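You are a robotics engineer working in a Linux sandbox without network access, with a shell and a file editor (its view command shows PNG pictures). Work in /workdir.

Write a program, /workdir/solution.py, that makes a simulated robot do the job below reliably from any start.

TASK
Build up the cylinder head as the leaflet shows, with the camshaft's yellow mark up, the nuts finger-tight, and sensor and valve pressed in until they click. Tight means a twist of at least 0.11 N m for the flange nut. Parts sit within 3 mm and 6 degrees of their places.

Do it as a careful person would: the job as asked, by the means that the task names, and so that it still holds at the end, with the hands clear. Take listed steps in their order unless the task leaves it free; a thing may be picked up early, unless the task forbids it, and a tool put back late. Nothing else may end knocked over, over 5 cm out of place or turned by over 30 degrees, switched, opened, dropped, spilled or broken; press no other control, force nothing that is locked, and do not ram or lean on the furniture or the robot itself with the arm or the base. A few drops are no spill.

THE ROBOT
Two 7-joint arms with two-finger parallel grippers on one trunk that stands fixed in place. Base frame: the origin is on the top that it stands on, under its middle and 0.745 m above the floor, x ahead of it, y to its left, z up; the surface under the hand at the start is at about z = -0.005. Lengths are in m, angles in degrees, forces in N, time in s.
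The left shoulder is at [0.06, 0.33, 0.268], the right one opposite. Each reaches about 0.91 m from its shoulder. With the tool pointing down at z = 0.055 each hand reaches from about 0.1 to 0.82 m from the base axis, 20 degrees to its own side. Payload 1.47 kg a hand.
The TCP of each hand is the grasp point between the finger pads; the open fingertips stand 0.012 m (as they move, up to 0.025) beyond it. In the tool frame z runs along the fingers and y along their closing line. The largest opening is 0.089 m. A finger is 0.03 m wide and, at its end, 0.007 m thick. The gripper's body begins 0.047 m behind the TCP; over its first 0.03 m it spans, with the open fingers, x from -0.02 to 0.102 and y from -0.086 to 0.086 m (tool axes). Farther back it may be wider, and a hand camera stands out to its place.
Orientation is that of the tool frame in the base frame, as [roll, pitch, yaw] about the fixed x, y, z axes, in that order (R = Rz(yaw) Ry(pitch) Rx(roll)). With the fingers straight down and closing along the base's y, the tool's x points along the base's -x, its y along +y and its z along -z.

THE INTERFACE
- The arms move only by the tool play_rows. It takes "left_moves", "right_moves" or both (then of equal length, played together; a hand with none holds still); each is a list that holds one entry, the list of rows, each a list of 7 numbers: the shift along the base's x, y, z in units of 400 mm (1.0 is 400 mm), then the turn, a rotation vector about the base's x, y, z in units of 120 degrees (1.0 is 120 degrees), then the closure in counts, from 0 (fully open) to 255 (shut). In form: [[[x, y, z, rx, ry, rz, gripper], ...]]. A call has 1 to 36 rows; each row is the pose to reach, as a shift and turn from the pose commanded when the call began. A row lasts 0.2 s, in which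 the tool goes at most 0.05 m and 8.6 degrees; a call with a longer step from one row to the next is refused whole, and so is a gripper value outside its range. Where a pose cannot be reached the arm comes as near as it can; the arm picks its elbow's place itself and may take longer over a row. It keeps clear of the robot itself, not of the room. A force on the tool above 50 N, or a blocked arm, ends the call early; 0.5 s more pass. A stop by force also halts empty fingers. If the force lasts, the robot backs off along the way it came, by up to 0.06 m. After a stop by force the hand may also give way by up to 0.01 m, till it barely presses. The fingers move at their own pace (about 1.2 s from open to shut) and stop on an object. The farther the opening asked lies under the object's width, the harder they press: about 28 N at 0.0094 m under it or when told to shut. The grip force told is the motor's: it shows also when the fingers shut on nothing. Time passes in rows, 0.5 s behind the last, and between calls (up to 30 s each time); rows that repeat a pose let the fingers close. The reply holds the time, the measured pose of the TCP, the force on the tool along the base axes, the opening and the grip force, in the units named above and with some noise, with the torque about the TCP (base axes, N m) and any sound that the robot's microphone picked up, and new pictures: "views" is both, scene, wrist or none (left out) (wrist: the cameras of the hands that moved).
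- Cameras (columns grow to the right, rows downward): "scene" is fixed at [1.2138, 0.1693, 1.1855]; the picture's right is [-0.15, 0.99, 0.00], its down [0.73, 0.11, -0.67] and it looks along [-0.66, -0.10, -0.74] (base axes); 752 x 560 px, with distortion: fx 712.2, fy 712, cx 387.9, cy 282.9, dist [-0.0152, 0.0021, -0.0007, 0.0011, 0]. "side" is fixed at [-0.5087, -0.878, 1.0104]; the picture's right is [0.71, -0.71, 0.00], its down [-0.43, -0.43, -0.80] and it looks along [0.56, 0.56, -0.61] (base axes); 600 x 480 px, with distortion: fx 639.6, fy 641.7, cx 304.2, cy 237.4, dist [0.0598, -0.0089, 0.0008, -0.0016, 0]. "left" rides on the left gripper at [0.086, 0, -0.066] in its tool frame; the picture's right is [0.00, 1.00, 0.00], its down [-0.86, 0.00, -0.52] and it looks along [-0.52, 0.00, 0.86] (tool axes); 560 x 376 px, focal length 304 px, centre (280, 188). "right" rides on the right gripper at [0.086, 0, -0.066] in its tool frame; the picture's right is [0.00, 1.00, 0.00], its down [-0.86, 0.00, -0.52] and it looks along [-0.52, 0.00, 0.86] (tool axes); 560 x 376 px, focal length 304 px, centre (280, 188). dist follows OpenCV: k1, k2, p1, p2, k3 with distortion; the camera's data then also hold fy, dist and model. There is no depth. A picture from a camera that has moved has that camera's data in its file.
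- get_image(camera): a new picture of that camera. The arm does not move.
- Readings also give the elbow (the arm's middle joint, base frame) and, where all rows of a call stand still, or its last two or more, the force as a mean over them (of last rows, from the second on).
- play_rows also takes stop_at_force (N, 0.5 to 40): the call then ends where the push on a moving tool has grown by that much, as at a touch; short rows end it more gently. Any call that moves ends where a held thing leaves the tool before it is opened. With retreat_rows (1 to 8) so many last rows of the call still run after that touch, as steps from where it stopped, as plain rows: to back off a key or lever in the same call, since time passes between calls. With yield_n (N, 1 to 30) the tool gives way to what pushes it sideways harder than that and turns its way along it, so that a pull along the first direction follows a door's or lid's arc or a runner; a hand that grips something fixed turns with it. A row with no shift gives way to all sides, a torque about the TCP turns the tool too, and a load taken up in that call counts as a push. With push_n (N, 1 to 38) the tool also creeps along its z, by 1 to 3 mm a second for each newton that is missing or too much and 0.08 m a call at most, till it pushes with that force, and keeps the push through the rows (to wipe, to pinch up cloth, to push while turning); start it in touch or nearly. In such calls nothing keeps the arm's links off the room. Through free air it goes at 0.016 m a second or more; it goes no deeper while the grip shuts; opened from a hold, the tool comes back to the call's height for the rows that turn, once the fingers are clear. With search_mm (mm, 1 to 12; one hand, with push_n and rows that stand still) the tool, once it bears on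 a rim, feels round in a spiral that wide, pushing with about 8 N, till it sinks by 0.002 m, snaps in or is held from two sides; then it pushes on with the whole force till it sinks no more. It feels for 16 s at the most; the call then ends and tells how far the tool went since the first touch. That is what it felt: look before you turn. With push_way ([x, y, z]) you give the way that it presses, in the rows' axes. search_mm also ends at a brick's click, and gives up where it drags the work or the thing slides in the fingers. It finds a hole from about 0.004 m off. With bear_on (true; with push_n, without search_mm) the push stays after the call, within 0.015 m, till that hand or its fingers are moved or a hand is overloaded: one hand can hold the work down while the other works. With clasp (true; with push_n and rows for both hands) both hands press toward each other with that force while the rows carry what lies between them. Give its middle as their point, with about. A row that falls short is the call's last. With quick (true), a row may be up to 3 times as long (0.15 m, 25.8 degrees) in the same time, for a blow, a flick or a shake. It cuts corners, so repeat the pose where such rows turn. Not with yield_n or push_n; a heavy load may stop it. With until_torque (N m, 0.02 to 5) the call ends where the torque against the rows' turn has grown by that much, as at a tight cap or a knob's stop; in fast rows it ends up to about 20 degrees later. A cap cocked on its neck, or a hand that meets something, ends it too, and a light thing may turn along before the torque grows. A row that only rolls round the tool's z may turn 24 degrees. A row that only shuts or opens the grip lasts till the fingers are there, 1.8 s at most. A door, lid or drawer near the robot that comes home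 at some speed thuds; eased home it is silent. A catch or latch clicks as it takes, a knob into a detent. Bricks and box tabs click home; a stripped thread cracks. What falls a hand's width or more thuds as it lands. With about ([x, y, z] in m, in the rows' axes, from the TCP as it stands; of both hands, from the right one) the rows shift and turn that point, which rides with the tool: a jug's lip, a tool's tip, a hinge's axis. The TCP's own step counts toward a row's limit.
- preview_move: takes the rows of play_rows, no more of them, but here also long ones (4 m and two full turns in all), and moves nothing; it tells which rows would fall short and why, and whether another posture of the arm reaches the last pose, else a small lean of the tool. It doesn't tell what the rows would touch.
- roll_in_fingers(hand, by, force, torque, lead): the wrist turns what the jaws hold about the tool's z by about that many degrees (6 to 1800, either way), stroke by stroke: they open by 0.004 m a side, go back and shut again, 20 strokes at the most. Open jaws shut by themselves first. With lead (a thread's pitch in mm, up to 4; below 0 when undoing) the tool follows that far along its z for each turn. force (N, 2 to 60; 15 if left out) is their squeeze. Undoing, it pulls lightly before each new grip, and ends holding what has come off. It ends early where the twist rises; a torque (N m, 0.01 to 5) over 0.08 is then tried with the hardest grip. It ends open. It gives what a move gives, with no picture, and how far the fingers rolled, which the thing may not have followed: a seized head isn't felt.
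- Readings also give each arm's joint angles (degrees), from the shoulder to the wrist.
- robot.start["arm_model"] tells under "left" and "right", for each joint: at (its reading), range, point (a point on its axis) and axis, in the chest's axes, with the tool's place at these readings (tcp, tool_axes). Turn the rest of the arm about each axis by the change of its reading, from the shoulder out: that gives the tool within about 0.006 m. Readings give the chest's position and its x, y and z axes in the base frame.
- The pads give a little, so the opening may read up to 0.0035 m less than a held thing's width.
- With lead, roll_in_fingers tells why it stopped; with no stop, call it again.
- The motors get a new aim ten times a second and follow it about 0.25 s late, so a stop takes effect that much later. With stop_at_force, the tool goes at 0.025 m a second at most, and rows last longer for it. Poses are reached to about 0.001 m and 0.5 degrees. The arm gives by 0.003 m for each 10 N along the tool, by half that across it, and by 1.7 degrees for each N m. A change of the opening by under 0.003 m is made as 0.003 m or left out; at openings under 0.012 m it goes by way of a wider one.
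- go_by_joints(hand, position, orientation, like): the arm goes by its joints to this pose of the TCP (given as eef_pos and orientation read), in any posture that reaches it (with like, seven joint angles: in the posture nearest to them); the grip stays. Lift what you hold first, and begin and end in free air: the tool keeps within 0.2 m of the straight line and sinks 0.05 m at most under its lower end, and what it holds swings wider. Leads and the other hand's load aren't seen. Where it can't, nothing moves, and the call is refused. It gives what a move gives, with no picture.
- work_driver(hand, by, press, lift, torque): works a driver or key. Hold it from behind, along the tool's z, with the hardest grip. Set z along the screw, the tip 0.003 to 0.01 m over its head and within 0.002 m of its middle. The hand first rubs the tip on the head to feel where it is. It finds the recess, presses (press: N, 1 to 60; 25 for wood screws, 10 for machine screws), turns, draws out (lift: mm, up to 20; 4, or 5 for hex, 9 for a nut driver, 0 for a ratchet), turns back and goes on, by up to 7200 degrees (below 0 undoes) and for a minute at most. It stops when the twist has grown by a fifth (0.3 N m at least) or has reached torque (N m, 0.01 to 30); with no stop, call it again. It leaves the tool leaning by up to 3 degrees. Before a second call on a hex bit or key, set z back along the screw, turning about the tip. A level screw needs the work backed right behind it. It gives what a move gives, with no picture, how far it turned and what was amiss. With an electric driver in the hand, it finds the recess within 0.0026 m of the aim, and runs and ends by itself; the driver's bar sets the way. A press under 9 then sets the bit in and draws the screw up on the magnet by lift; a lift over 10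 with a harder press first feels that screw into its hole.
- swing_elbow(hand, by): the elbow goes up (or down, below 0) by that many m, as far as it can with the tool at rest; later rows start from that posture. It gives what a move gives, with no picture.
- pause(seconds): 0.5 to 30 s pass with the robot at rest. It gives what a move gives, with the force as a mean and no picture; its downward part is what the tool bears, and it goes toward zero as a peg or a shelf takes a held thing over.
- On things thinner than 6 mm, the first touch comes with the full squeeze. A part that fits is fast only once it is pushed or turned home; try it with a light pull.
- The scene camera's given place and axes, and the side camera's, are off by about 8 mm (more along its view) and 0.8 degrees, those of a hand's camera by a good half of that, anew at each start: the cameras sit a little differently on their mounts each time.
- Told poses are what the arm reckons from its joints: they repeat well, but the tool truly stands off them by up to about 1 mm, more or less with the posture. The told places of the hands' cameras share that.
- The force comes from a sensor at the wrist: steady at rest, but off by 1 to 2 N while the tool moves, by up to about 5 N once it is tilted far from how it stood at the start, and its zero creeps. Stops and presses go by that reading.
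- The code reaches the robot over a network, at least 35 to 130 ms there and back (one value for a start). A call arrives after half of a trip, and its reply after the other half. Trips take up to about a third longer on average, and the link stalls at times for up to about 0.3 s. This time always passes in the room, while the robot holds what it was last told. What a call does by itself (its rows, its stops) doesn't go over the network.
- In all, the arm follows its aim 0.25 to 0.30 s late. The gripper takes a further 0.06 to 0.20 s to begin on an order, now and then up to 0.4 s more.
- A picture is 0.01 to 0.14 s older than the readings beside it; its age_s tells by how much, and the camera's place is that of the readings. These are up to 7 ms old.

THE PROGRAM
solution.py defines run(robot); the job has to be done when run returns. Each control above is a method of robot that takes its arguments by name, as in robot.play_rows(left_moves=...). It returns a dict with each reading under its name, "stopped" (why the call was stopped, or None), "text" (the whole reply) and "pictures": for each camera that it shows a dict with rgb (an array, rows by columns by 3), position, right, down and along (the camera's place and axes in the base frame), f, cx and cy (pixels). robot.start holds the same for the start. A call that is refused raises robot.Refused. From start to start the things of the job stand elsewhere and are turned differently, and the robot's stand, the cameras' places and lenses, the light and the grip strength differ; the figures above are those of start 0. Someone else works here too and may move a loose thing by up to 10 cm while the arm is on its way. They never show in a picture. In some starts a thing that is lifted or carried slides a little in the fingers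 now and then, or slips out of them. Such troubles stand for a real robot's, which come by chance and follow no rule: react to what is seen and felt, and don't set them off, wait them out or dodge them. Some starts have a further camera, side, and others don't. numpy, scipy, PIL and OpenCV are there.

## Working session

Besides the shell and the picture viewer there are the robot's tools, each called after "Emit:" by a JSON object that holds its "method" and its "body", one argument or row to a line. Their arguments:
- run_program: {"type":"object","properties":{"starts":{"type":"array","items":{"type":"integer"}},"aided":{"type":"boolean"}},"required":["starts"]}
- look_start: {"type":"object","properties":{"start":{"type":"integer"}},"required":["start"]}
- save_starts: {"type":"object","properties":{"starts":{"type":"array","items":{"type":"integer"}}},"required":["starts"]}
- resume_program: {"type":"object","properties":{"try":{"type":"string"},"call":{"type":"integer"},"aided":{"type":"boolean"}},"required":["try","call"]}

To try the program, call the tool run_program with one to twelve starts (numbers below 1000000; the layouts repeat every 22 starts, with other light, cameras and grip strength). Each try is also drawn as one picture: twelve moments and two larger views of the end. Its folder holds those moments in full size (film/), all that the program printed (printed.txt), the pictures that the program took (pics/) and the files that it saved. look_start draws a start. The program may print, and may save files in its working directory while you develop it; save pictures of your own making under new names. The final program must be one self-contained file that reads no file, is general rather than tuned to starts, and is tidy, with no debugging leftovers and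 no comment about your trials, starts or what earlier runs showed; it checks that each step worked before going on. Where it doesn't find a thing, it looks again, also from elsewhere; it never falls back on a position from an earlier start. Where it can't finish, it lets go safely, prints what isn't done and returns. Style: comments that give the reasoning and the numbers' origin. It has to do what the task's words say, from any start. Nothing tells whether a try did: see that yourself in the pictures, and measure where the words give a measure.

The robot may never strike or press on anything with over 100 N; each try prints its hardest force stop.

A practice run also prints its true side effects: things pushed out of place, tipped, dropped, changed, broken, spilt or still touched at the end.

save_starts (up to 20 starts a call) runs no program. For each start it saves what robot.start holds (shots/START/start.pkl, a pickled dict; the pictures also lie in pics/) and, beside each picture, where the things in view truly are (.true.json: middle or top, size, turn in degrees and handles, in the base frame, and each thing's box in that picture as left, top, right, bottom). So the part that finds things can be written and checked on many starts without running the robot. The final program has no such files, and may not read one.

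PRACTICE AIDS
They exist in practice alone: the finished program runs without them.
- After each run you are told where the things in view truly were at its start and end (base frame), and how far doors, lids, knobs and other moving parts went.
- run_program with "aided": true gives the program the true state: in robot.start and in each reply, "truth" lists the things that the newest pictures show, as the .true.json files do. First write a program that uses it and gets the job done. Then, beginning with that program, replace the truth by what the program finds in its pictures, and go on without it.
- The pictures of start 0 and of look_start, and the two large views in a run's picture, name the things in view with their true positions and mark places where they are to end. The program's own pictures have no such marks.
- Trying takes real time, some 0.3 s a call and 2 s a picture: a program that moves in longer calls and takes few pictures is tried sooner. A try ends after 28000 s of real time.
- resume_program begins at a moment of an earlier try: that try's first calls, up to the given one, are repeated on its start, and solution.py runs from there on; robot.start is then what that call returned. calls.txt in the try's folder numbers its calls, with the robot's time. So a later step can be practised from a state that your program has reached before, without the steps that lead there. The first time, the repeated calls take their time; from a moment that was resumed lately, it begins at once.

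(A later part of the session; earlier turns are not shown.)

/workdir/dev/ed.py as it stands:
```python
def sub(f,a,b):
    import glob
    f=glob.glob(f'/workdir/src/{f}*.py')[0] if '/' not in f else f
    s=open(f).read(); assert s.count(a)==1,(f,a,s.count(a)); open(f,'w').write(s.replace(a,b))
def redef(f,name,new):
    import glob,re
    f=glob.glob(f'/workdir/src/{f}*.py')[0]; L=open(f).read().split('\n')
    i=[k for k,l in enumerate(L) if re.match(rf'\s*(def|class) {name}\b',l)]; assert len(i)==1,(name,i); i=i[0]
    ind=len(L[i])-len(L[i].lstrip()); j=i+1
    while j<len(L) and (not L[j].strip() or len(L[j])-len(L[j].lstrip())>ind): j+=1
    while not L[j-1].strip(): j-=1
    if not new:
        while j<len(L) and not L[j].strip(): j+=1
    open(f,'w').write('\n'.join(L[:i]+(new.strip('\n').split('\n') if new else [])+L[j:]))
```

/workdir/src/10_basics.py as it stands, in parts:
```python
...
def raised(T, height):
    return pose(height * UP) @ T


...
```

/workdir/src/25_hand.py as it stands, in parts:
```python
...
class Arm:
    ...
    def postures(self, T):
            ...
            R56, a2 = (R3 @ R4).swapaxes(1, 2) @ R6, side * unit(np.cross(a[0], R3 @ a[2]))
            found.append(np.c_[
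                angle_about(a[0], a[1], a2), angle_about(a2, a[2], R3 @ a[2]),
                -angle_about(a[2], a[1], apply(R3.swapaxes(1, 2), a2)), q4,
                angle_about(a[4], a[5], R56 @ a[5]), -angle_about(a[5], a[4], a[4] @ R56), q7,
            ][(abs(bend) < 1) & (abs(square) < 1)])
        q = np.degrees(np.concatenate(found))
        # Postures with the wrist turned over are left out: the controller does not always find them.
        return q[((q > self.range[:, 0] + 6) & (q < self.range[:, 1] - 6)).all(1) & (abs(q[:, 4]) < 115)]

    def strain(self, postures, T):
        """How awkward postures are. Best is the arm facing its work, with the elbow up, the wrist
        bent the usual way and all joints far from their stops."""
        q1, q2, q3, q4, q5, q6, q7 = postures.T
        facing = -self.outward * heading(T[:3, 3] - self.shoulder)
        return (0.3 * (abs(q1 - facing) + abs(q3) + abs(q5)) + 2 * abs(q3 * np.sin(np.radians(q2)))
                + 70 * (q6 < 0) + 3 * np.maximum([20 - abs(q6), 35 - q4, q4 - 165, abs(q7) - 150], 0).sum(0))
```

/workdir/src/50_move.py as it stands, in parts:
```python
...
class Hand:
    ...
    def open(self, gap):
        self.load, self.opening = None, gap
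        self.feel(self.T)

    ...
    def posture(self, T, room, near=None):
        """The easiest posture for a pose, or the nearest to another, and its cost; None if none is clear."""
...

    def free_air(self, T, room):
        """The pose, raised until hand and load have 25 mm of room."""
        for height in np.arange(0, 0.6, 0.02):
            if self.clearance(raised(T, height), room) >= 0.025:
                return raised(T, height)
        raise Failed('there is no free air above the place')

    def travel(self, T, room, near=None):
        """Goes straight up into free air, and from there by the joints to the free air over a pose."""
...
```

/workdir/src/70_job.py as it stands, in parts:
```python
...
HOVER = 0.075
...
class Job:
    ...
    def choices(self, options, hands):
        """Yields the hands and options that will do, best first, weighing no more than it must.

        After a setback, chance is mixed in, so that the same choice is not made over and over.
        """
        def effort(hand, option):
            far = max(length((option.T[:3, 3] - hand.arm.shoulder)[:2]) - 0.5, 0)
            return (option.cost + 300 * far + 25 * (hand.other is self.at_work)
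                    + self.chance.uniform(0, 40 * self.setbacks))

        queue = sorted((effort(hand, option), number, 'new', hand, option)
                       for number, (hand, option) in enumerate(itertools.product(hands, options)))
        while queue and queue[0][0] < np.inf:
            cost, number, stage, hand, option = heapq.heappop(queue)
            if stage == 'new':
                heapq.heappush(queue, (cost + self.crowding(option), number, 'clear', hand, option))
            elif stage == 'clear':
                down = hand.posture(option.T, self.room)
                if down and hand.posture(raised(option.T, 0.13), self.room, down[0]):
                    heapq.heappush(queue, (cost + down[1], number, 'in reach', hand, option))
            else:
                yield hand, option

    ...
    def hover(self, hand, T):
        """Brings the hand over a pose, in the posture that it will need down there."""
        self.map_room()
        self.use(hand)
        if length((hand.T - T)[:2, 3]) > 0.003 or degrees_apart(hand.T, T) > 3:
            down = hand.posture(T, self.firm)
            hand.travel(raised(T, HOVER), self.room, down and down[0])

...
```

```bash
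cd /workdir && cat src/30_vision.py src/35_fit.py src/40_find.py src/45_parts.py
```

```text
# ---------------------------------------------------------------------------- pictures

class Camera:
    """What is learnt about a hand's camera: its error on the mount, and how it renders colours."""

    def __init__(self):
        self.mount = np.zeros(6)
        self.grey = np.zeros(3)
        self.bench = np.zeros(3)


class View:
    """A picture as three log channels: brightness, green against red, and red against blue."""

    def __init__(self, picture, camera, tool, gap):
        self.camera = camera
        self.told = frame(picture['position'], [picture[k] for k in ('right', 'down', 'along')])
        self.lens = np.array([[picture['f'], 0, picture['cx']], [0, picture['f'], picture['cy']], UP])
        # The 10 grey levels keep the grain of dark pixels from swamping their colour.
        red, green, blue = cv2.split(np.log(picture['rgb'].astype(np.float32) + 10))
        self.colour = cv2.merge([(red + green + blue) / 3, green - red, red - blue])
        self.size, self.burnt_out = np.array(red.shape[::-1]), picture['rgb'][..., 0] > 248
        self.fingers = grown(self.outline([Thing(jaws(gap), tool)]), 5)

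    @property
    def T(self):
        return self.told @ nudged(np.eye(4), self.camera.mount)

    @property
    def eye(self):
        return self.T[:3, 3]

    def project(self, points):
        seen = placed(inverse(self.T), points) @ self.lens.T
        return seen[..., :2] / np.maximum(seen[..., 2:], 1e-3)

    def outline(self, things):
        clouds = [self.project(cloud) for thing in things for cloud in thing.clouds()]
        return hull_mask(self.size[::-1], clouds)

    def sees(self, points, things=()):
        pixels = self.project(points)
        column, row = np.clip(np.rint(pixels), 0, self.size - 1).astype(int).T
        seen = ((pixels > 3) & (pixels < self.size - 4)).all(1) & ~self.fingers[row, column]
        for thing in things:
            seen[seen] = ~thing.hides(points[seen], self.eye)
        return seen

    def sample(self, pixels):
        return cv2.remap(self.colour, pixels.astype(np.float32), None, cv2.INTER_LINEAR,
                         borderMode=cv2.BORDER_REPLICATE)

    def flatten(self, image, grid, z):
        """The image as it would lie on the level plane at height z."""
        plane = np.c_[grid.cell * Y, grid.cell * X, [*grid.low, z] - self.eye]
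        return cv2.warpPerspective(image, self.lens @ self.T[:3, :3].T @ plane, grid.shape[::-1],
                                   flags=cv2.INTER_LINEAR | cv2.WARP_INVERSE_MAP)

    def shadow(self, things, grid, z):
        """The cells of the level plane at height z that lie behind the things."""
        eye, cast = self.eye, []
        for cloud in (cloud for thing in things for cloud in thing.clouds()):
            if cloud[:, 2].max() > z:
                drop = eye[2] - np.clip(cloud[:, 2:], z, eye[2] - 0.01)
                cast.append(eye + (cloud - eye) * (eye[2] - z) / drop)
        return grid.cover(cast)


def peaks(scores, spacing):
    """The local maxima over a stack of maps, highest first: the score, its map and its cell."""
    top = scores.max(0)
    cells = zip(*np.nonzero((top == ndimage.maximum_filter(top, spacing)) & (top > 0)))
    return sorted(((top[cell], scores[:, cell[0], cell[1]].argmax(), cell) for cell in cells),
                  reverse=True)


def find_head(views):
    """The head's pose to a few mm: a light deck with a row of dark bores, between its bolt holes."""
    grid, z = Grid((0.12, -0.6), (0.78, 0.6), 0.003), (DECK - 5) * MM
    total, count = np.zeros(grid.shape, np.float32), np.full(grid.shape, 1e-3, np.float32)
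    for view in views:
        usable = (~view.fingers).astype(np.float32)
        light = view.colour[..., 0] - np.median(view.colour[..., 0])
        total += view.flatten(light * usable, grid, z)
        count += view.flatten(usable, grid, z)
    patch = Grid((-0.06, -0.165), (0.06, 0.165), grid.cell)
    dark = Shape([(ring(13, 0, y), 0, 0) for y in INLET_BORES + EXHAUST_BORES]
                 + [(ring(6, x, y), 0, 0) for x, y in [*BOLT_HOLES[:, :2], SENSOR_BOSS, VALVE_BOSS]])
    yaws = range(-30, 31)
    scores = np.array([
        cv2.matchTemplate(total / count, cv2.blur(pattern, (3, 3)), cv2.TM_CCOEFF) for pattern in
        (np.float32(~patch.cover(Thing(dark, spin(UP, yaw)).clouds())) for yaw in yaws)])
    heads = [Thing(HEAD, pose((*grid.point(*cell) - patch.low, z)) @ spin(UP, yaws[best]))
             for _, best, cell in peaks(scores, 15)[:5]]
    return max(heads, key=lambda head: sum(len(bolt_holes(view, head, 0.014)[0]) for view in views))


def bolt_hole(view, expected, reach):
    """The pixel at the middle of a dark bolt hole within reach of a point, or None."""
    half = 0.008 + reach
    grid = Grid(expected[:2] - half, expected[:2] + half, 0.0004)
    radius = np.hypot(*np.mgrid[-20:21, -20:21]) * grid.cell
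    pattern = np.clip((radius - 0.005) / 0.001, -1, 1).astype(np.float32)
    flat = view.flatten(view.colour, grid, expected[2])[..., 0]
    score = cv2.matchTemplate(np.exp(flat), pattern, cv2.TM_CCOEFF_NORMED,
                              mask=np.float32(radius < 0.008))
    score = np.nan_to_num(score, posinf=0, neginf=0)
    i, j = np.unravel_index(score.argmax(), score.shape)
    if not 0.8 < score[i, j] < 1 or min(i, j) == 0 or max(i, j) == len(score) - 1:
        return None
    between = [(a - c) / (2 * (a - 2 * b + c))
               for a, b, c in (score[i - 1:i + 2, j], score[i, j - 1:j + 2])]
    return view.project([*grid.point(i + 20 + between[0], j + 20 + between[1]), expected[2]])


def bolt_holes(view, head, reach, others=()):
    """The bolt holes that a picture shows: their places on the head, and their pixels."""
    holes = BOLT_HOLES * MM
    holes = holes[view.sees(placed(head.T, holes), [head, STAND, *others])]
    found = [(hole, bolt_hole(view, placed(head.T, hole), reach)) for hole in holes]
    found = [(hole, pixel) for hole, pixel in found if pixel is not None]
    return [np.array([pair[k] for pair in found]).reshape(-1, 3 - k) for k in (0, 1)]


def calibrate(views, head, reaches):
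    """Fits the head's pose and the cameras' mounts to the bolt holes; returns the misses in px."""
    cameras = list(dict.fromkeys(view.camera for view in views))
    for reach in reaches:
        start = head.T
        seen = [(view, *bolt_holes(view, head, reach)) for view in views]
        seen = [entry for entry in seen if len(entry[1])]

        def misses(x):
            head.T = nudged(start, [*x[:3], 0, 0, x[3]])
            for camera, mount in zip(cameras, x[4:].reshape(-1, 6)):
                camera.mount = mount
            # Mounts are off by about 4 mm and 0.5 degrees; that much counts as 0.2 px.
            prior = x[4:].reshape(-1, 6) * np.repeat([50, 22], 3)
            return np.concatenate([(view.project(placed(head.T, holes)) - pixels).ravel()
                                   for view, holes, pixels in seen] + [prior.ravel()])

        guess = np.concatenate([np.zeros(4)] + [camera.mount for camera in cameras])
        left = misses(least_squares(misses, guess, loss='soft_l1', f_scale=0.5, x_scale=MM).x)
    return length(left[:-6 * len(cameras)].reshape(-1, 2))


class EdgeScan:
    """A thing's edges as one picture should show them, and the edges that it does show nearby."""

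    STEP = 0.5

    def __init__(self, thing, view, twists, others):
        edges = thing.shape.edges(placed(inverse(thing.T), view.eye))
        start, end = (placed(thing.T, points) for points in edges)
        span = view.project(end) - view.project(start)
        pieces = np.clip(np.ceil(length(span) / 4), 1, 80).astype(int)
        edge = np.repeat(np.arange(len(span)), pieces)
        share = np.concatenate([(np.arange(n) + 0.5) / n for n in pieces])
        points = start[edge] + share[:, None] * (end - start)[edge]
        seen = view.sees(points, [thing, *others])
        points, edge = points[seen], edge[seen]
        self.weight = (length(span) / pieces)[edge]
        if len(points):
            pixels, along = view.project(points), unit(span[edge])
            across = along[:, ::-1] * [1, -1]
            self.rates = np.array([
                dot(view.project(points + t[:3] + np.cross(t[3:], points - thing.at)) - pixels, across)
                for t in twists])
            self.half = int(min(1.2 * length(self.rates.T).max() + 4, 60) / self.STEP)
            self.peaks = self.scan(view, pixels, along, across)

    def scan(self, view, pixels, along, across):
        """Edge strength, 0 to 1, across each sample; zero except where the change is steepest."""
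        offsets = self.STEP * np.arange(-self.half, self.half + 1)
        lines = pixels[:, None] + offsets[:, None] * across[:, None]
        # Shadows change brightness but not colour, so colour counts for more.
        before, on, after = (view.sample(lines + side * along[:, None]) * np.float32([1, 2, 1])
                             for side in (-1.2, 0, 1.2))
        slope = length(ndimage.gaussian_filter1d(before + on + after, 1.6, 1, 1)) / 3 / self.STEP
        askew = length(ndimage.gaussian_filter1d(after - before, 1.6, 1)) / 2.4
        strength = np.maximum(slope**2 - 2 * askew**2, 0)
        return (slope == ndimage.maximum_filter1d(slope, 3, 1)) * strength / (strength + 0.04**2)

    def blur(self, pixels):
        reach = int(3 * pixels / self.STEP)
        falloff = -0.5 * (np.arange(-reach, reach + 1) * self.STEP / pixels)**2
        self.ridges = np.exp(ndimage.grey_dilation(np.log(self.peaks + 1e-4), structure=falloff[None]))

    def matched(self, amounts):
        """The length of edge, in px, that is borne out after so much of each twist."""
        place = np.clip(amounts @ self.rates / self.STEP + self.half, 0, 2 * self.half - 0.01)
        low, rows = place.astype(int), np.arange(len(self.weight))
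        below, above = self.ridges[rows, low], self.ridges[rows, low + 1]
        return (below + (above - below) * (place - low)) @ self.weight


def freedom(shift=0.0, rise=0.0, turns=()):
    """Twists for a fit: a level shift, a change of height, and turns as (axis, degrees)."""
    twists = [np.r_[size * way, 0, 0, 0] for size, way in ((shift, X), (shift, Y), (rise, UP)) if size]
    return np.array(twists + [np.r_[0, 0, 0, np.radians(size) * axis] for axis, size in turns])


def fit(thing, views, twists, others=()):
    """Moves a thing, within the twists, onto its edges in the pictures.

    Returns the share of its visible edges that the pictures bear out, and their length in px.
    """
    random = np.random.default_rng(0)
    for scale, sharpness, tries in ((1, 1.6, 400), (0.4, 1.0, 150), (0.15, 0.7, 50)):
        scans = [EdgeScan(thing, view, twists * scale, others) for view in views]
        scans = [scan for scan in scans if len(scan.weight)]
        if not scans:
            return 0, 0
        for scan in scans:
            scan.blur(sharpness)
        best = np.zeros(len(twists))
        for spread, count in ((1, tries), (0.4, 50), (0.2, 40), (0.08, 30)):
            amounts = np.r_[[best], best + random.uniform(-spread, spread, (count, len(twists)))]
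            matched = sum(scan.matched(amounts) for scan in scans)
            best = amounts[matched.argmax()]
        thing.T = nudged(thing.T, best @ twists * scale)
    visible = sum(scan.weight.sum() for scan in scans)
    return matched.max() / visible, visible


# ---------------------------------------------------------------------------- reading the bench

def learn_colours(views, head):
    """Notes how each camera renders the bare bench and the colourless metal of the deck."""
    deck = placed(head.T, np.mgrid[-0.056:0.06:0.028, -0.15:0.151:0.01, 0:1].reshape(3, -1).T)
    bench = np.mgrid[0.14:0.6:0.02, -0.4:0.5:0.02, 0:1].reshape(3, -1).T
    for camera in {view.camera for view in views}:
        grey, green = (np.concatenate([
            view.sample(view.project(points)[None])[0][view.sees(points, [head, STAND])]
            for view in views if view.camera is camera]) for points in (deck, bench))
        # The brighter half of the deck may be burnt out to white.
        camera.grey = np.median(grey[grey[:, 0] <= np.median(grey[:, 0])], 0)
        camera.bench = np.median(green, 0)


def tints(colour):
    """From colours in which the bench is (0, 1, .) and grey (., 0, 0): how much each looks like
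    bench, and how much like brass or wood, from 0 to 1.

    Both benches, green and blue, have more green than red. So have shiny sides that mirror
    them; only top faces can be relied on to stand out.
    """
    light, green, red = np.moveaxis(colour, -1, 0)
    warm = np.clip((red - 0.2) / 0.2, 0, 1) * (green < 1)
    bench = np.clip((green - 0.35) / 0.3, 0, 1) * np.clip((0.7 - light) / 0.2, 0, 1)
    return bench * (1 - warm), warm


def balanced(view):
    grey, bench = view.camera.grey, view.camera.bench
    colour = (view.colour - np.float32(grey)) / np.float32([1, bench[1] - grey[1], 1])
    colour[view.burnt_out, 1] = 0
    green = abs(colour[..., 1] - 1) < 0.3
    colour[..., 0] -= np.median(colour[green, 0]) if green.mean() > 0.05 else bench[0] - grey[0]
    return colour


def see_through(view, fixtures):
    """The pixels that show open bench or a fixture, and so empty space in front of it."""
    colour = cv2.GaussianBlur(balanced(view), (0, 0), 1.0)
    bench, warm = tints(colour)
    # A green carton or a mirroring side is told from the bench by the sharp edge around it.
    slope = sum(cv2.Sobel(colour[..., :2], -1, *way)**2 for way in ((1, 0), (0, 1))) / 64
    smooth = (bench > 0.5) & (slope @ np.float32([1, 0.16]) < 0.04**2) & (colour[..., 1] < 1.9)
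    _, labels = cv2.connectedComponents(np.uint8(smooth), connectivity=4)
    area = np.bincount(labels.ravel())
    wide = (area > 1500) & (np.bincount(labels.ravel(), colour[..., 1].ravel()) < 1.5 * area)
    clear = (wide[labels] & smooth) | (view.outline(fixtures) & (warm < 0.5))
    # Specks of dirt and the seams along the fixtures are closed up.
    return ~grown(~grown(clear, 3), 3) & ~view.fingers


def carve(views, head, floor):
    """How high things stand on the bench, or may stand where no picture shows; and the bench's extent."""
    grid, fixtures = Grid(cell=2 * BENCH.cell), [Thing(Shape(HEAD_BULK), head.T), STAND]
    through = [np.uint8(see_through(view, fixtures)) * 255 for view in views]
    heights, rising = np.zeros(grid.shape, np.float32), True
    for height in np.r_[0.006:0.06:0.006, 0.06:0.305:0.012]:
        z, solid = floor + height, np.ones(grid.shape, bool)
        for view, clear in zip(views, through):
            if view.eye[2] > z + 0.02:
                solid &= (view.flatten(clear, grid, z) < 200) | view.shadow(fixtures, grid, z)
        # Up to 45 mm a top face may stand on sides that look like bench; higher up nothing floats.
        rising = solid & (rising | (height < 0.045))
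        heights[rising] = height + 0.004
    heights = np.kron(heights, np.ones((2, 2), np.float32))
    wide_open = grown(~grown(heights > 0, 15), 12)
    extent = BENCH.cover([BENCH.point(*np.nonzero(wide_open))])
    # No picture shows what is behind the columns, and the hands do not go there.
    unseen = Thing(Shape([(box(90, 700, -40), 0, 0)]), pose())
    known = grown(BENCH.cover(head.clouds() + FEET.clouds() + unseen.clouds()), 3)
    return heights * (extent & ~known), extent


class Mosaic:
    """The pictures merged on a level plane: what lies at that height comes out sharp."""

    def __init__(self, views, grid, z, fixtures):
        self.grid = grid
        total = np.zeros(grid.shape + (4,), np.float32)
        x, y = (np.float32(low + grid.cell * np.arange(n)) for low, n in zip(grid.low, grid.shape))
        for view in views:
            flat = view.flatten(np.dstack([balanced(view), np.float32(~view.fingers)]), grid, z)
            # Views from straight above count most: they show the least of the things' sides.
            aside = (x[:, None] - float(view.eye[0]))**2 + (y - float(view.eye[1]))**2
            weight = flat[..., 3] * cv2.blur(flat[..., 3], (15, 15))**6 / (0.02 + aside)**2
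            flat[..., 3] = 1
            total += flat * (weight * ~view.shadow(fixtures, grid, z))[..., None]
        self.colour = total[..., :3] / np.maximum(total[..., 3:], 1e-3)
        bench, self.warm = tints(self.colour)
        self.solid = (1 - bench) * (total[..., 3] > 1)
        self.edges = edge_field(self.colour * np.float32([1, 0.5, 1]), 0.08)

    def matches(self, thing):
        """For each cell, how well the thing's outline would match with its origin there."""
        reach = self.grid.cell * np.ceil(length(thing.shape.corners).max() / self.grid.cell + 3)
        fine = Grid([-reach - self.grid.cell / 3] * 2, [reach + self.grid.cell * 2 / 3] * 2,
                    self.grid.cell / 3)
        inside = cv2.resize(np.float32(fine.cover(thing.clouds())), None, fx=1 / 3, fy=1 / 3,
                            interpolation=cv2.INTER_AREA)
        outline = edge_field(inside[..., None], 0.5)
        edges = sum(cv2.filter2D(a, -1, b) for a, b in zip(self.edges, outline))
        tint = 0.5 + 0.5 * self.warm if thing.shape.brass else 1 - self.warm
        filled = cv2.filter2D(self.solid * tint, -1, inside / inside.sum())
        return np.float32(edges / np.hypot(*outline).sum() * filled)


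def edge_field(image, soft):
    """Edge directions as doubled angles, so that it is the same which side is the darker."""
    dx, dy = (cv2.Sobel(image, -1, *way).reshape(image.shape) / 8 for way in ((0, 1), (1, 0)))
    power = dot(dx, dx) + dot(dy, dy) + soft**2
    return (dot(dx, dx) - dot(dy, dy)) / power, 2 * dot(dx, dy) / power


def best_views(thing, views, fixtures, count=3):
    """The views that show most of a thing, from nearest by."""
    points = placed(thing.T, thing.shape.corners[::7])
    worth = {}
    for view in sorted(views, key=lambda view: length(view.eye - thing.at)):
        share = view.sees(points, fixtures).mean()
        if share:
            worth[view] = share**2 / length(view.eye - thing.at)
        if len(worth) > 2 * count:
            break
    return sorted(worth, key=worth.get, reverse=True)[:count]


def is_round(part):
    """Whether a part looks the same from all sides, as it stands."""
    return part.shape in (INLET, EXHAUST) and abs(part.T[2, 2]) > 0.9


def leeway(part, shift):
    """The twists within which a part that lies still is fitted."""
    if part.shape is CAMSHAFT:
        axis = part.T[:3, 2]
        return freedom(shift, shift, [(UP, 300 * shift), (np.cross(UP, axis), 300 * shift), (axis, 12)])
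    return freedom(shift, 0, [] if is_round(part) else [(UP, 30 if part.shape is NUT else 10)])


def recognise(part, views, others):
    """Fits a part anew, also turned in the ways that leave its outline much the same.

    Returns the share of its edges that the pictures bear out.
    """
    share = fit(part, views, leeway(part, 0.005), others)[0]
    if part.shape is CAMSHAFT:
        turns = [spin(UP, angle) for angle in range(0, 360, 24)]
    else:
        turns = [spin(X if abs(part.T[2, 2]) > 0.9 else unit(part.T[2, :3] * [1, 1, 0]), 180)]
    # A likeness has to be better by more than the scatter of the fits.
    best = share + 0.02
    for other in [Thing(part.shape, part.T @ T) for T in turns]:
        other_share = fit(other, views, leeway(other, 0.004), others)[0]
        if other_share > best:
            part.T, share, best = other.T, other_share, other_share
    return share


def guess_camshaft(views, grid, floor, fixtures):
    """Yields evidence and pose. It lies on its cradle with its axis 39 mm up, or tipped by the sprocket."""
    mosaic = Mosaic(views, grid, floor + 0.03, fixtures)
    yaws = range(0, 180, 2)
    scores = np.array([mosaic.matches(Thing(CAMSHAFT, spin(UP, yaw) @ spin(X, 90))) for yaw in yaws])
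    for (_, best, cell), flip, (height, pitch) in itertools.product(
            peaks(scores, 7)[:2], (0, 180), ((0.039, 0), (0.020, 2))):
        shaft = Thing(CAMSHAFT, pose([*grid.point(*cell), floor + height])
                      @ spin(UP, yaws[best] + flip) @ spin(X, 90 - pitch))
        yield fit(shaft, best_views(shaft, views, fixtures), leeway(shaft, 0.006), fixtures)[0], shaft


def guess_parts(wanted, views, grid, floor, fixtures, taken):
    """Yields evidence and pose for small parts on a level surface; wanted counts each kind."""
    low, high = (Mosaic(views, grid, floor + height, fixtures) for height in (0.011, 0.026))
    free = ~taken[BENCH.index(grid.point(*np.indices(grid.shape)))]
    for kind, rest in ((kind, rest) for kind in wanted for rest in kind.rests):
        on_end = abs(rest[2, 2]) > 0.9
        mosaic = high if on_end and kind is not NUT else low
        yaws = [0] if on_end and kind is not CAP else range(0, 180 if on_end else 360, 15)
        scores = free * np.array([mosaic.matches(Thing(kind, spin(UP, yaw) @ rest)) for yaw in yaws])
        usual = rest is kind.rests[0]
        likely = peaks(scores, 9)[:4 + min(wanted.total(), 14) * usual]
        for (match, best, cell), flip in itertools.product(likely, [0] if on_end else [0, 180]):
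            part = Thing(kind, pose([*grid.point(*cell), floor]) @ spin(UP, yaws[best] + flip) @ rest)
            seen_in = best_views(part, views, fixtures)
            share, visible = fit(part, seen_in, leeway(part, 0.004), fixtures)
            # Any clutter bears out some 30 % of a shape's edges; long outlines prove more.
            size = visible / sum((1 / length(view.eye - part.at) for view in seen_in), 1e-9)
            if taken[BENCH.cover(part.clouds())].mean() < 0.25:
                yield (share - 0.3) * np.sqrt(size) * match * (1 if usual else 0.7), part
```

```bash
cd /workdir; ls dev/st runs | head -100; ps aux | grep python | head
```

```text
Run 014 (call 209): close pictures of sensor/valve. Resume replay costs ~0.55x sim time the first time. Tappets are buckets (hollow underside) -> after a drop, which end is up matters.
Sensor (mm along spigot dir): connector -30..-17.3 d15.5, body +-17.3 d27, spigot 17.3..34.7 d16.5; valve nipple -23.6..-11.1 d15.3, body +-11.1 d21.5, spigot ..29 d11.8; ring 4-5 mm from shoulder; spigots chamfered.
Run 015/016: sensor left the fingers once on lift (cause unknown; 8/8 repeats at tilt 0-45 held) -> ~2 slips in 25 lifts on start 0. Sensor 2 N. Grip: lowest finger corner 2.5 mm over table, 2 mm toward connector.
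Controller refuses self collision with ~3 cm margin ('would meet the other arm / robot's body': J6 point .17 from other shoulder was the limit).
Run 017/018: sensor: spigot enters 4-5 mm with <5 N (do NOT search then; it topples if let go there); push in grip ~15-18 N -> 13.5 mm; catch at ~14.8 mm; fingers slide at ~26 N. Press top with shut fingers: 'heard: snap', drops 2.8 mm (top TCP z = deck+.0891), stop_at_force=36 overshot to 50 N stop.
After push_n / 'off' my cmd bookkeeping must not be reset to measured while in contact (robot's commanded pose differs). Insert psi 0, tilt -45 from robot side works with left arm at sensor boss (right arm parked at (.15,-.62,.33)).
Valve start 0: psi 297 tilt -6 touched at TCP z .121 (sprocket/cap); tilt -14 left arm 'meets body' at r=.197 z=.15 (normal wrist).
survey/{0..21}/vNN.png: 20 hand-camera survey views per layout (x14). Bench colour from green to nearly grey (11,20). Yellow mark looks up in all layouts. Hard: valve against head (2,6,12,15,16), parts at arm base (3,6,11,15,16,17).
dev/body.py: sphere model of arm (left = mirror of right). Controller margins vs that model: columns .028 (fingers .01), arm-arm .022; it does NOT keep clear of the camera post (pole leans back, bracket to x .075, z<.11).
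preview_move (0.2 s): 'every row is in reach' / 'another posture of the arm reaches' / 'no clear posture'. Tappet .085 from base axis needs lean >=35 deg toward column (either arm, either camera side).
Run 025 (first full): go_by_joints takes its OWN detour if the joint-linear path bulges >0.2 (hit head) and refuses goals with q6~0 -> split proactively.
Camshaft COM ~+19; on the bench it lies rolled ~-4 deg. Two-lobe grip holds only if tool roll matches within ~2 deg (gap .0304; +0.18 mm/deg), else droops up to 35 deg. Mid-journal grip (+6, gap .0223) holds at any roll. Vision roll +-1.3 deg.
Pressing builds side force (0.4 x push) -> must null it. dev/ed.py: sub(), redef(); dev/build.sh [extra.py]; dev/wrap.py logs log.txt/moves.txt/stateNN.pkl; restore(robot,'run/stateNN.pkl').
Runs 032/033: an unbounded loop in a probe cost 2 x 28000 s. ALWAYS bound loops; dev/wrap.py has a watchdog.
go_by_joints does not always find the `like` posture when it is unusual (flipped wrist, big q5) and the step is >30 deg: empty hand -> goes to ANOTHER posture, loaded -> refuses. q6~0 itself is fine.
dev/st:
0.pkl
1.pkl
10.pkl
11.pkl
12.pkl
13.pkl
14.pkl
15.pkl
16.pkl
17.pkl
18.pkl
19.pkl
2.pkl
20.pkl
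21.pkl
3.pkl
4.pkl
5.pkl
6.pkl
7.pkl
8.pkl
9.pkl

runs:
003_start0
005_start0
006_start0
007_start0
008_start0
009_start0
010_start0
011_start0
012_start0
013_start0
014_start0
015_start0
016_start0
017_start0
018_start0
019_start0
019_start1
019_start10
019_start2
019_start3
019_start4
019_start5
019_start6
019_start7
019_start8
019_start9
020_start11
020_start12
020_start13
020_start14
020_start15
020_start16
020_start17
020_start18
020_start19
020_start20
020_start21
021_start3
022_start3
022_start4
022_start5
023_start0
023_start2
023_start3
023_start6
024_start0
024_start11
024_start12
024_start15
024_start16
024_start2
024_start3
024_start6
025_start1
025_start10
025_start5
025_start7
026_start10
027_start10
028_start10
029_start0
029_start12
029_start13
029_start14
029_start17
029_start18
029_start19
029_start20
029_start21
029_start4
029_start8
029_start9
030_start4
031_start4
032_start4
agent     5856  0.0  0.0   4320  2656 ?        S    02:24   0:00 grep python
```

```bash
cd /workdir && cat dev/mock.py dev/lib.py; cat src/[0-9]*.py > solution.py; python -c "import solution"; ls runs | tail -3
```

```text
class Mock:
    class Refused(Exception): pass
    def __init__(s,n):
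        s.n=n; s.start=pickle.load(open(f'/workdir/shots/{n}/start.pkl','rb')); s.r=dict(s.start); s.A={h:Arm(s.start,h) for h in('left','right')}
        s.q={h:np.array(s.start[h+'_joint angles']) for h in s.A}; s.calls=[]
        s.V=[(json.load(open(f[:-4]+'.json')),f) for f in sorted(glob.glob(f'/workdir/survey/{n}/v*.png'))]
    def rep(s,h):
        T=s.A[h].tool(s.q[h]); s.r=dict(s.r); s.r.update({h+'_eef_pos':T[:3,3].tolist(),h+'_orientation':Rot.from_matrix(T[:3,:3]).as_euler('xyz',True).tolist(),h+'_joint angles':s.q[h].tolist()}); return s.r
    def preview_move(s,**k): return {'text':'every row is in reach'}
    def play_rows(s,views=None,**k):
        h='left' if 'left_moves' in k else 'right'; T=s.A[h].tool(s.q[h])
        for r in k[h+'_moves'][0][-1:]:
            Q=s.A[h].postures(nudged(T,np.r_[np.array(r[:3])*.4,np.radians(r[3:6])*120]))
            s.q[h]=Q[length(Q-s.q[h]).argmin()]
        s.rep(h); s.r[h+'_finger_gap']=FULL_GAP*(1-r[6]/255); s.calls.append('r')
        if views:
            e=placed(s.A[h].tool(s.q[h]),CAMERA_AT); c,f=min((v for v in s.V if v[0]['hand']==h),key=lambda v:length(v[0]['position']-e))
            s.r['pictures']={h:{**{k:c[k] for k in('position','right','down','along','f','cx','cy')},'rgb':cv2.imread(f)[:,:,::-1]}}
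        return s.r
    def go_by_joints(s,hand,position,orientation,like):
        P=s.A[hand].tool(np.linspace(s.q[hand],like,20))[:,:3,3]; d=unit(P[-1]-P[0])
        if length(np.cross(P-P[0],d)).max()>.2 or P[:,2].min()<min(P[0,2],P[-1,2])-.05: s.calls.append('X'); raise s.Refused
        s.q[hand]=np.array(like); s.calls.append('J'); return s.rep(hand)
import glob,json,pickle,sys,time
for _f in sorted(glob.glob('/workdir/src/[0-9]*.py')): exec(compile(open(_f).read(),_f,'exec'))
sys.path.insert(0,'/workdir/dev')
from truth import truth
np.set_printoptions(precision=4,suppress=True,linewidth=170)
cv2.setNumThreads(1)
def load_view(f,cams):
    c=json.load(open(f[:-4]+'.json')); c['rgb']=cv2.imread(f)[:,:,::-1]; h=c['hand']
    T=pose(c[h+'_pos'],Rot.from_euler('xyz',c[h+'_ori'],degrees=True).as_matrix())
    v=View(c,cams[h],T,c[h+'_gap']); v.rgb=c['rgb']; v.name=f; v.hand=h; v.tool=T; return v
def load_survey(s,cams=None):
    cams=cams or {h:Camera() for h in('left','right')}
    return [load_view(f,cams) for f in sorted(glob.glob(f'/workdir/survey/{s}/v*.png'))],cams
def table_z(s): return np.mean([t['centre'][2]-.013 for t in truth(s%100) if 'tappet' in t['name']])
def draw(view,things,others=(),scale=3,crop=None,colour=(0,0,255)):
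    im=cv2.resize(view.rgb[:,:,::-1],None,fx=scale,fy=scale,interpolation=cv2.INTER_CUBIC)
    for t in things:
        a,b=t.shape.edges(placed(inverse(t.T),view.eye)); a,b=placed(t.T,a),placed(t.T,b)
        n=np.maximum(1,(length(view.project(a)-view.project(b))*scale/5).clip(0,300)).astype(int)
        P=np.concatenate([np.linspace(x,y,k,endpoint=False) for x,y,k in zip(a,b,n)])
        for u in view.project(P[view.sees(P,[t,*others])]): 
            x,y=np.rint((u+.5)*scale-.5).astype(int); im[y,x]=colour
    if crop:
        u=np.rint(view.project(things[0].at)*scale).astype(int); c=crop*scale
        im=cv2.getRectSubPix(im,(2*c,2*c),(float(u[0]),float(u[1])))
    return im
def sheet(ims,cols,out='v/m.png'):
    h=max(i.shape[0] for i in ims);w=max(i.shape[1] for i in ims); M=np.zeros((-(-len(ims)//cols)*h,cols*w,3),np.uint8)
    for k,i in enumerate(ims): M[k//cols*h:k//cols*h+i.shape[0],k%cols*w:k%cols*w+i.shape[1]]=i if i.ndim==3 else i[...,None]
    cv2.imwrite('/workdir/'+out,M)
031_start4
032_start4
033_start4
```

```bash
cd /workdir && cat > /tmp/e.py <<'EOF'
exec(open('dev/ed.py').read())
sub('25','''        return q[((q > self.range[:, 0] + 6) & (q < self.range[:, 1] - 6)).all(1) & (abs(q[:, 4]) < 115)]''',
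'''        return q[((q > self.range[:, 0] + 6) & (q < self.range[:, 1] - 6)).all(1)
                 & (abs(q[:, 4]) < 100) & (q[:, 5] > 0)]''')
sub('25','''                + 70 * (q6 < 0) + 3 * np.maximum([20 - abs(q6), 35 - q4, q4 - 165, abs(q7) - 150], 0).sum(0))''',
'''                + 3 * np.maximum([20 - q6, 35 - q4, q4 - 165, abs(q7) - 150], 0).sum(0))''')
sub('50','''    def free_air(self''','''    def stance(self, T, room):
        """The posture in which to come down on a pose from 120 mm, and the cost down there; or None."""
        bottom = above = self.posture(T, room)
        for height in (0.04, 0.08, 0.12):
            below, above = above, above and self.posture(raised(T, height), room, above[0])
            if not above or abs(above[0] - below[0]).max() > 25 or bottom[1] > 150:
                return None
        return above[0], bottom[1]

    def free_air(self''')
sub('70','''                down = hand.posture(option.T, self.room)
                if down and hand.posture(raised(option.T, 0.13), self.room, down[0]):
                    heapq.heappush(queue, (cost + down[1], number, 'in reach', hand, option))''',
'''                stance = hand.stance(option.T, self.room)
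                if stance:
                    heapq.heappush(queue, (cost + stance[1], number, 'in reach', hand, option))''')
sub('70','''            down = hand.posture(T, self.firm)
            hand.travel(raised(T, HOVER), self.room, down and down[0])''','''            stance = hand.stance(T, self.room)
            hand.travel(raised(T, HOVER), self.room, stance and stance[0])''')
EOF
python /tmp/e.py
cat > dev/all.sh <<'EOF'
#!/bin/sh
cd /workdir; export OMP_NUM_THREADS=1 OPENBLAS_NUM_THREADS=1
for n in ${@:-0 1 2 3 4 5 6 7 8 9 10 11 12 13 14 15 16 17 18 19 20 21}; do echo $n; done | xargs -P2 -I{} sh -c 'timeout 240 python dev/plan.py {} > /tmp/plan{}.txt 2>&1 || echo "  TIMEOUT/CRASH" >> /tmp/plan{}.txt'
for n in ${@:-0 1 2 3 4 5 6 7 8 9 10 11 12 13 14 15 16 17 18 19 20 21}; do grep -v '^  into\|^  pick' /tmp/plan$n.txt | cut -c1-150 | tail -12; done
EOF
chmod +x dev/all.sh; time dev/all.sh
```

```text
Still running in the background as job /tmp/bash_jobs.1000/1087201406d1 (pid 5891).
```

```bash
cd /workdir; for n in $(seq 0 21); do grep -v '^  into\|^  pick' /tmp/plan$n.txt | cut -c1-150 | tail -12; done
```

```text
layout 0
  LAY inlet tappet [0.513 0.188 0.025] yaw -75 lean 9
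  LAY exhaust tappet [0.51  0.199 0.027] yaw -105 lean 31
  LAY exhaust tappet [0.51  0.194 0.027] yaw -90 lean 20
  LAY bearing cap [0.507 0.031 0.025] yaw -110 lean 9
  LAY bearing cap [0.508 0.193 0.023] yaw 74 lean -42
  LAY bearing cap [ 0.55  -0.032  0.027] yaw 87 lean 42
  LAY flange nut [ 0.343 -0.284  0.025] yaw 31 lean 9
  LAY flange nut [ 0.471 -0.039  0.027] yaw 53 lean 31
  LAY valve [ 0.486 -0.01   0.033] yaw -32 lean 31
  cpu 143 {'J': 124, 'r': 430}
  TIMEOUT/CRASH
layout 2
  LAY inlet tappet [0.595 0.117 0.024] yaw -30 lean 20
  LAY bearing cap [0.595 0.11  0.024] yaw -63 lean 20
  LAY valve [ 0.229 -0.088  0.02 ] yaw -101 lean 0
  cpu 50 {'J': 98, 'r': 355}
layout 3
  LAY inlet tappet [0.508 0.033 0.027] yaw -105 lean 42
  LAY exhaust tappet [0.515 0.037 0.027] yaw -30 lean 20
  LAY camshaft [0.353 0.567 0.031] yaw 179 lean 30
  LAY bearing cap [ 0.386 -0.247  0.027] yaw -118 lean 42
  LAY flange nut [ 0.39  -0.241  0.027] yaw -109 lean 31
  LAY flange nut [ 0.389 -0.237  0.027] yaw -72 lean 20
  LAY flange nut [ 0.388 -0.243  0.027] yaw 51 lean 20
  LAY flange nut [ 0.388 -0.237  0.027] yaw -62 lean 20
  LAY valve [0.391 0.516 0.023] yaw -75 lean 0
  LAY sensor [0.513 0.038 0.018] yaw 2 lean 0
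  cpu 107 {'J': 111, 'r': 438}
layout 4
  LAY inlet tappet [0.353 0.563 0.029] yaw 45 lean 31
  LAY bearing cap [0.589 0.121 0.03 ] yaw 136 lean 31
  LAY bearing cap [0.549 0.126 0.02 ] yaw 101 lean 0
  LAY flange nut [0.355 0.564 0.027] yaw 39 lean 9
  LAY flange nut [0.554 0.119 0.027] yaw -20 lean 9
  LAY flange nut [0.543 0.123 0.027] yaw -23 lean 9
  LAY sensor [0.551 0.077 0.029] yaw -70 lean 20
  cpu 80 {'J': 114, 'r': 399}
layout 5
  LAY exhaust tappet [0.55  0.236 0.026] yaw -90 lean 31
  LAY camshaft [0.55  0.204 0.03 ] yaw -90 lean 2
  LAY bearing cap [ 0.394 -0.276  0.026] yaw 47 lean 20
  LAY flange nut [ 0.398 -0.271  0.022] yaw 47 lean 0
  LAY flange nut [ 0.388 -0.283  0.026] yaw 59 lean 20
  LAY flange nut [ 0.398 -0.231  0.022] yaw 50 lean 0
  LAY flange nut [ 0.399 -0.232  0.022] yaw 41 lean 0
  FAILED flange nut [ 0.381 -0.116  0.167] survey
  LAY valve [0.551 0.238 0.026] yaw -76 lean 31
  cpu 67 {'J': 107, 'r': 408}
layout 6
  LAY inlet tappet [0.397 0.447 0.029] yaw 45 lean 9
  LAY inlet tappet [0.55  0.275 0.031] yaw -90 lean 20
  LAY bearing cap [ 0.39  -0.325  0.031] yaw -94 lean 42
  LAY flange nut [ 0.39  -0.321  0.032] yaw -57 lean 31
  LAY flange nut [ 0.39  -0.321  0.032] yaw -65 lean 31
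  LAY valve [ 0.388 -0.37   0.027] yaw -117 lean 9
  LAY sensor [0.542 0.088 0.029] yaw -44 lean -9
  cpu 101 {'J': 108, 'r': 404}
layout 7
  LAY inlet tappet [0.48  0.397 0.024] yaw -15 lean 9
  LAY inlet tappet [0.47  0.399 0.026] yaw -60 lean 31
  LAY inlet tappet [0.472 0.397 0.026] yaw -60 lean 31
  LAY flange nut [ 0.426 -0.429  0.022] yaw 111 lean 0
  LAY sensor [0.464 0.395 0.027] yaw 43 lean 0
  cpu 101 {'J': 106, 'r': 382}
  TIMEOUT/CRASH
layout 9
  LAY bearing cap [0.557 0.158 0.03 ] yaw -13 lean 9
  LAY flange nut [ 0.433 -0.252  0.028] yaw -77 lean 0
  LAY flange nut [ 0.43  -0.241  0.032] yaw -91 lean 31
  LAY flange nut [0.559 0.156 0.03 ] yaw -23 lean 9
  LAY flange nut [ 0.43  -0.201  0.032] yaw -75 lean 31
  LAY sensor [0.393 0.559 0.03 ] yaw 162 lean -9
  cpu 93 {'J': 112, 'r': 389}
layout 10
  LAY exhaust tappet [0.591 0.315 0.026] yaw 105 lean -20
  LAY camshaft [ 0.192 -0.043  0.03 ] yaw -60 lean 0
  LAY flange nut [ 0.191 -0.044  0.024] yaw -81 lean 9
  LAY flange nut [ 0.19  -0.04   0.026] yaw -80 lean 20
  LAY valve [ 0.197 -0.042  0.022] yaw 161 lean 0
  cpu 66 {'J': 93, 'r': 380}
layout 11
  LAY inlet tappet [ 0.589 -0.076  0.029] yaw 105 lean 31
  LAY exhaust tappet [0.582 0.005 0.025] yaw -30 lean 0
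  LAY exhaust tappet [ 0.582 -0.075  0.025] yaw -30 lean 0
  FAILED camshaft [ 0.406 -0.141  0.138] there is no clear way
  LAY bearing cap [0.231 0.081 0.031] yaw 48 lean 42
  LAY bearing cap [ 0.435 -0.522  0.029] yaw -23 lean 20
  LAY flange nut [0.228 0.072 0.027] yaw 78 lean 9
  LAY flange nut [ 0.434 -0.469  0.025] yaw -110 lean 0
  LAY flange nut [ 0.42  -0.446  0.025] yaw -149 lean 0
  LAY sensor [ 0.434 -0.441  0.02 ] yaw -54 lean 0
  cpu 109 {'J': 115, 'r': 421}
layout 12
  LAY exhaust tappet [0.435 0.441 0.027] yaw 15 lean 20
  FAILED flange nut [0.419 0.14  0.168] the place is out of reach
  FAILED flange nut [ 0.356 -0.191  0.168] the place is out of reach
  FAILED flange nut [ 0.404 -0.193  0.168] the place is out of reach
  FAILED valve [0.348 0.06  0.123] survey
  cpu 47 {'J': 80, 'r': 277}
layout 13
  LAY exhaust tappet [ 0.547 -0.086  0.027] yaw -120 lean 9
  LAY exhaust tappet [ 0.555 -0.077  0.028] yaw 30 lean 20
  LAY camshaft [0.513 0.196 0.032] yaw 90 lean 10
  FAILED camshaft [ 0.374 -0.029  0.137] there is no clear way
  LAY bearing cap [ 0.554 -0.078  0.025] yaw 31 lean 31
  FAILED bearing cap [ 0.378 -0.196  0.151] no bearing cap can be gripped
  LAY flange nut [ 0.43  -0.361  0.029] yaw -70 lean 31
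  LAY flange nut [ 0.43  -0.361  0.029] yaw -95 lean 31
  LAY valve [0.471 0.354 0.029] yaw -83 lean 42
  cpu 204 {'J': 98, 'r': 368}
layout 14
  LAY inlet tappet [0.551 0.16  0.024] yaw -30 lean 31
  LAY camshaft [ 0.197 -0.044  0.028] yaw 89 lean 30
  LAY bearing cap [ 0.362 -0.154  0.022] yaw 25 lean 9
  LAY flange nut [ 0.191 -0.034  0.02 ] yaw -99 lean 0
  LAY flange nut [ 0.427 -0.202  0.024] yaw 43 lean 20
  FAILED flange nut [ 0.435 -0.051  0.165] no flange nut can be gripped
  LAY sensor [ 0.198 -0.04   0.02 ] yaw 1 lean 0
  cpu 68 {'J': 92, 'r': 378}
layout 15
  LAY exhaust tappet [0.551 0.036 0.028] yaw -75 lean 31
  LAY exhaust tappet [ 0.513 -0.077  0.028] yaw 45 lean 31
  LAY bearing cap [ 0.513 -0.076  0.028] yaw 57 lean 42
  LAY flange nut [ 0.394 -0.367  0.027] yaw -61 lean 20
  LAY flange nut [ 0.388 -0.357  0.027] yaw -47 lean 20
  LAY valve [ 0.523 -0.082  0.023] yaw 1 lean 9
  cpu 129 {'J': 107, 'r': 393}
grep: /tmp/plan18.txt: No such file or directory
grep: /tmp/plan19.txt: No such file or directory
grep: /tmp/plan20.txt: No such file or directory
grep: /tmp/plan21.txt: No such file or directory
```

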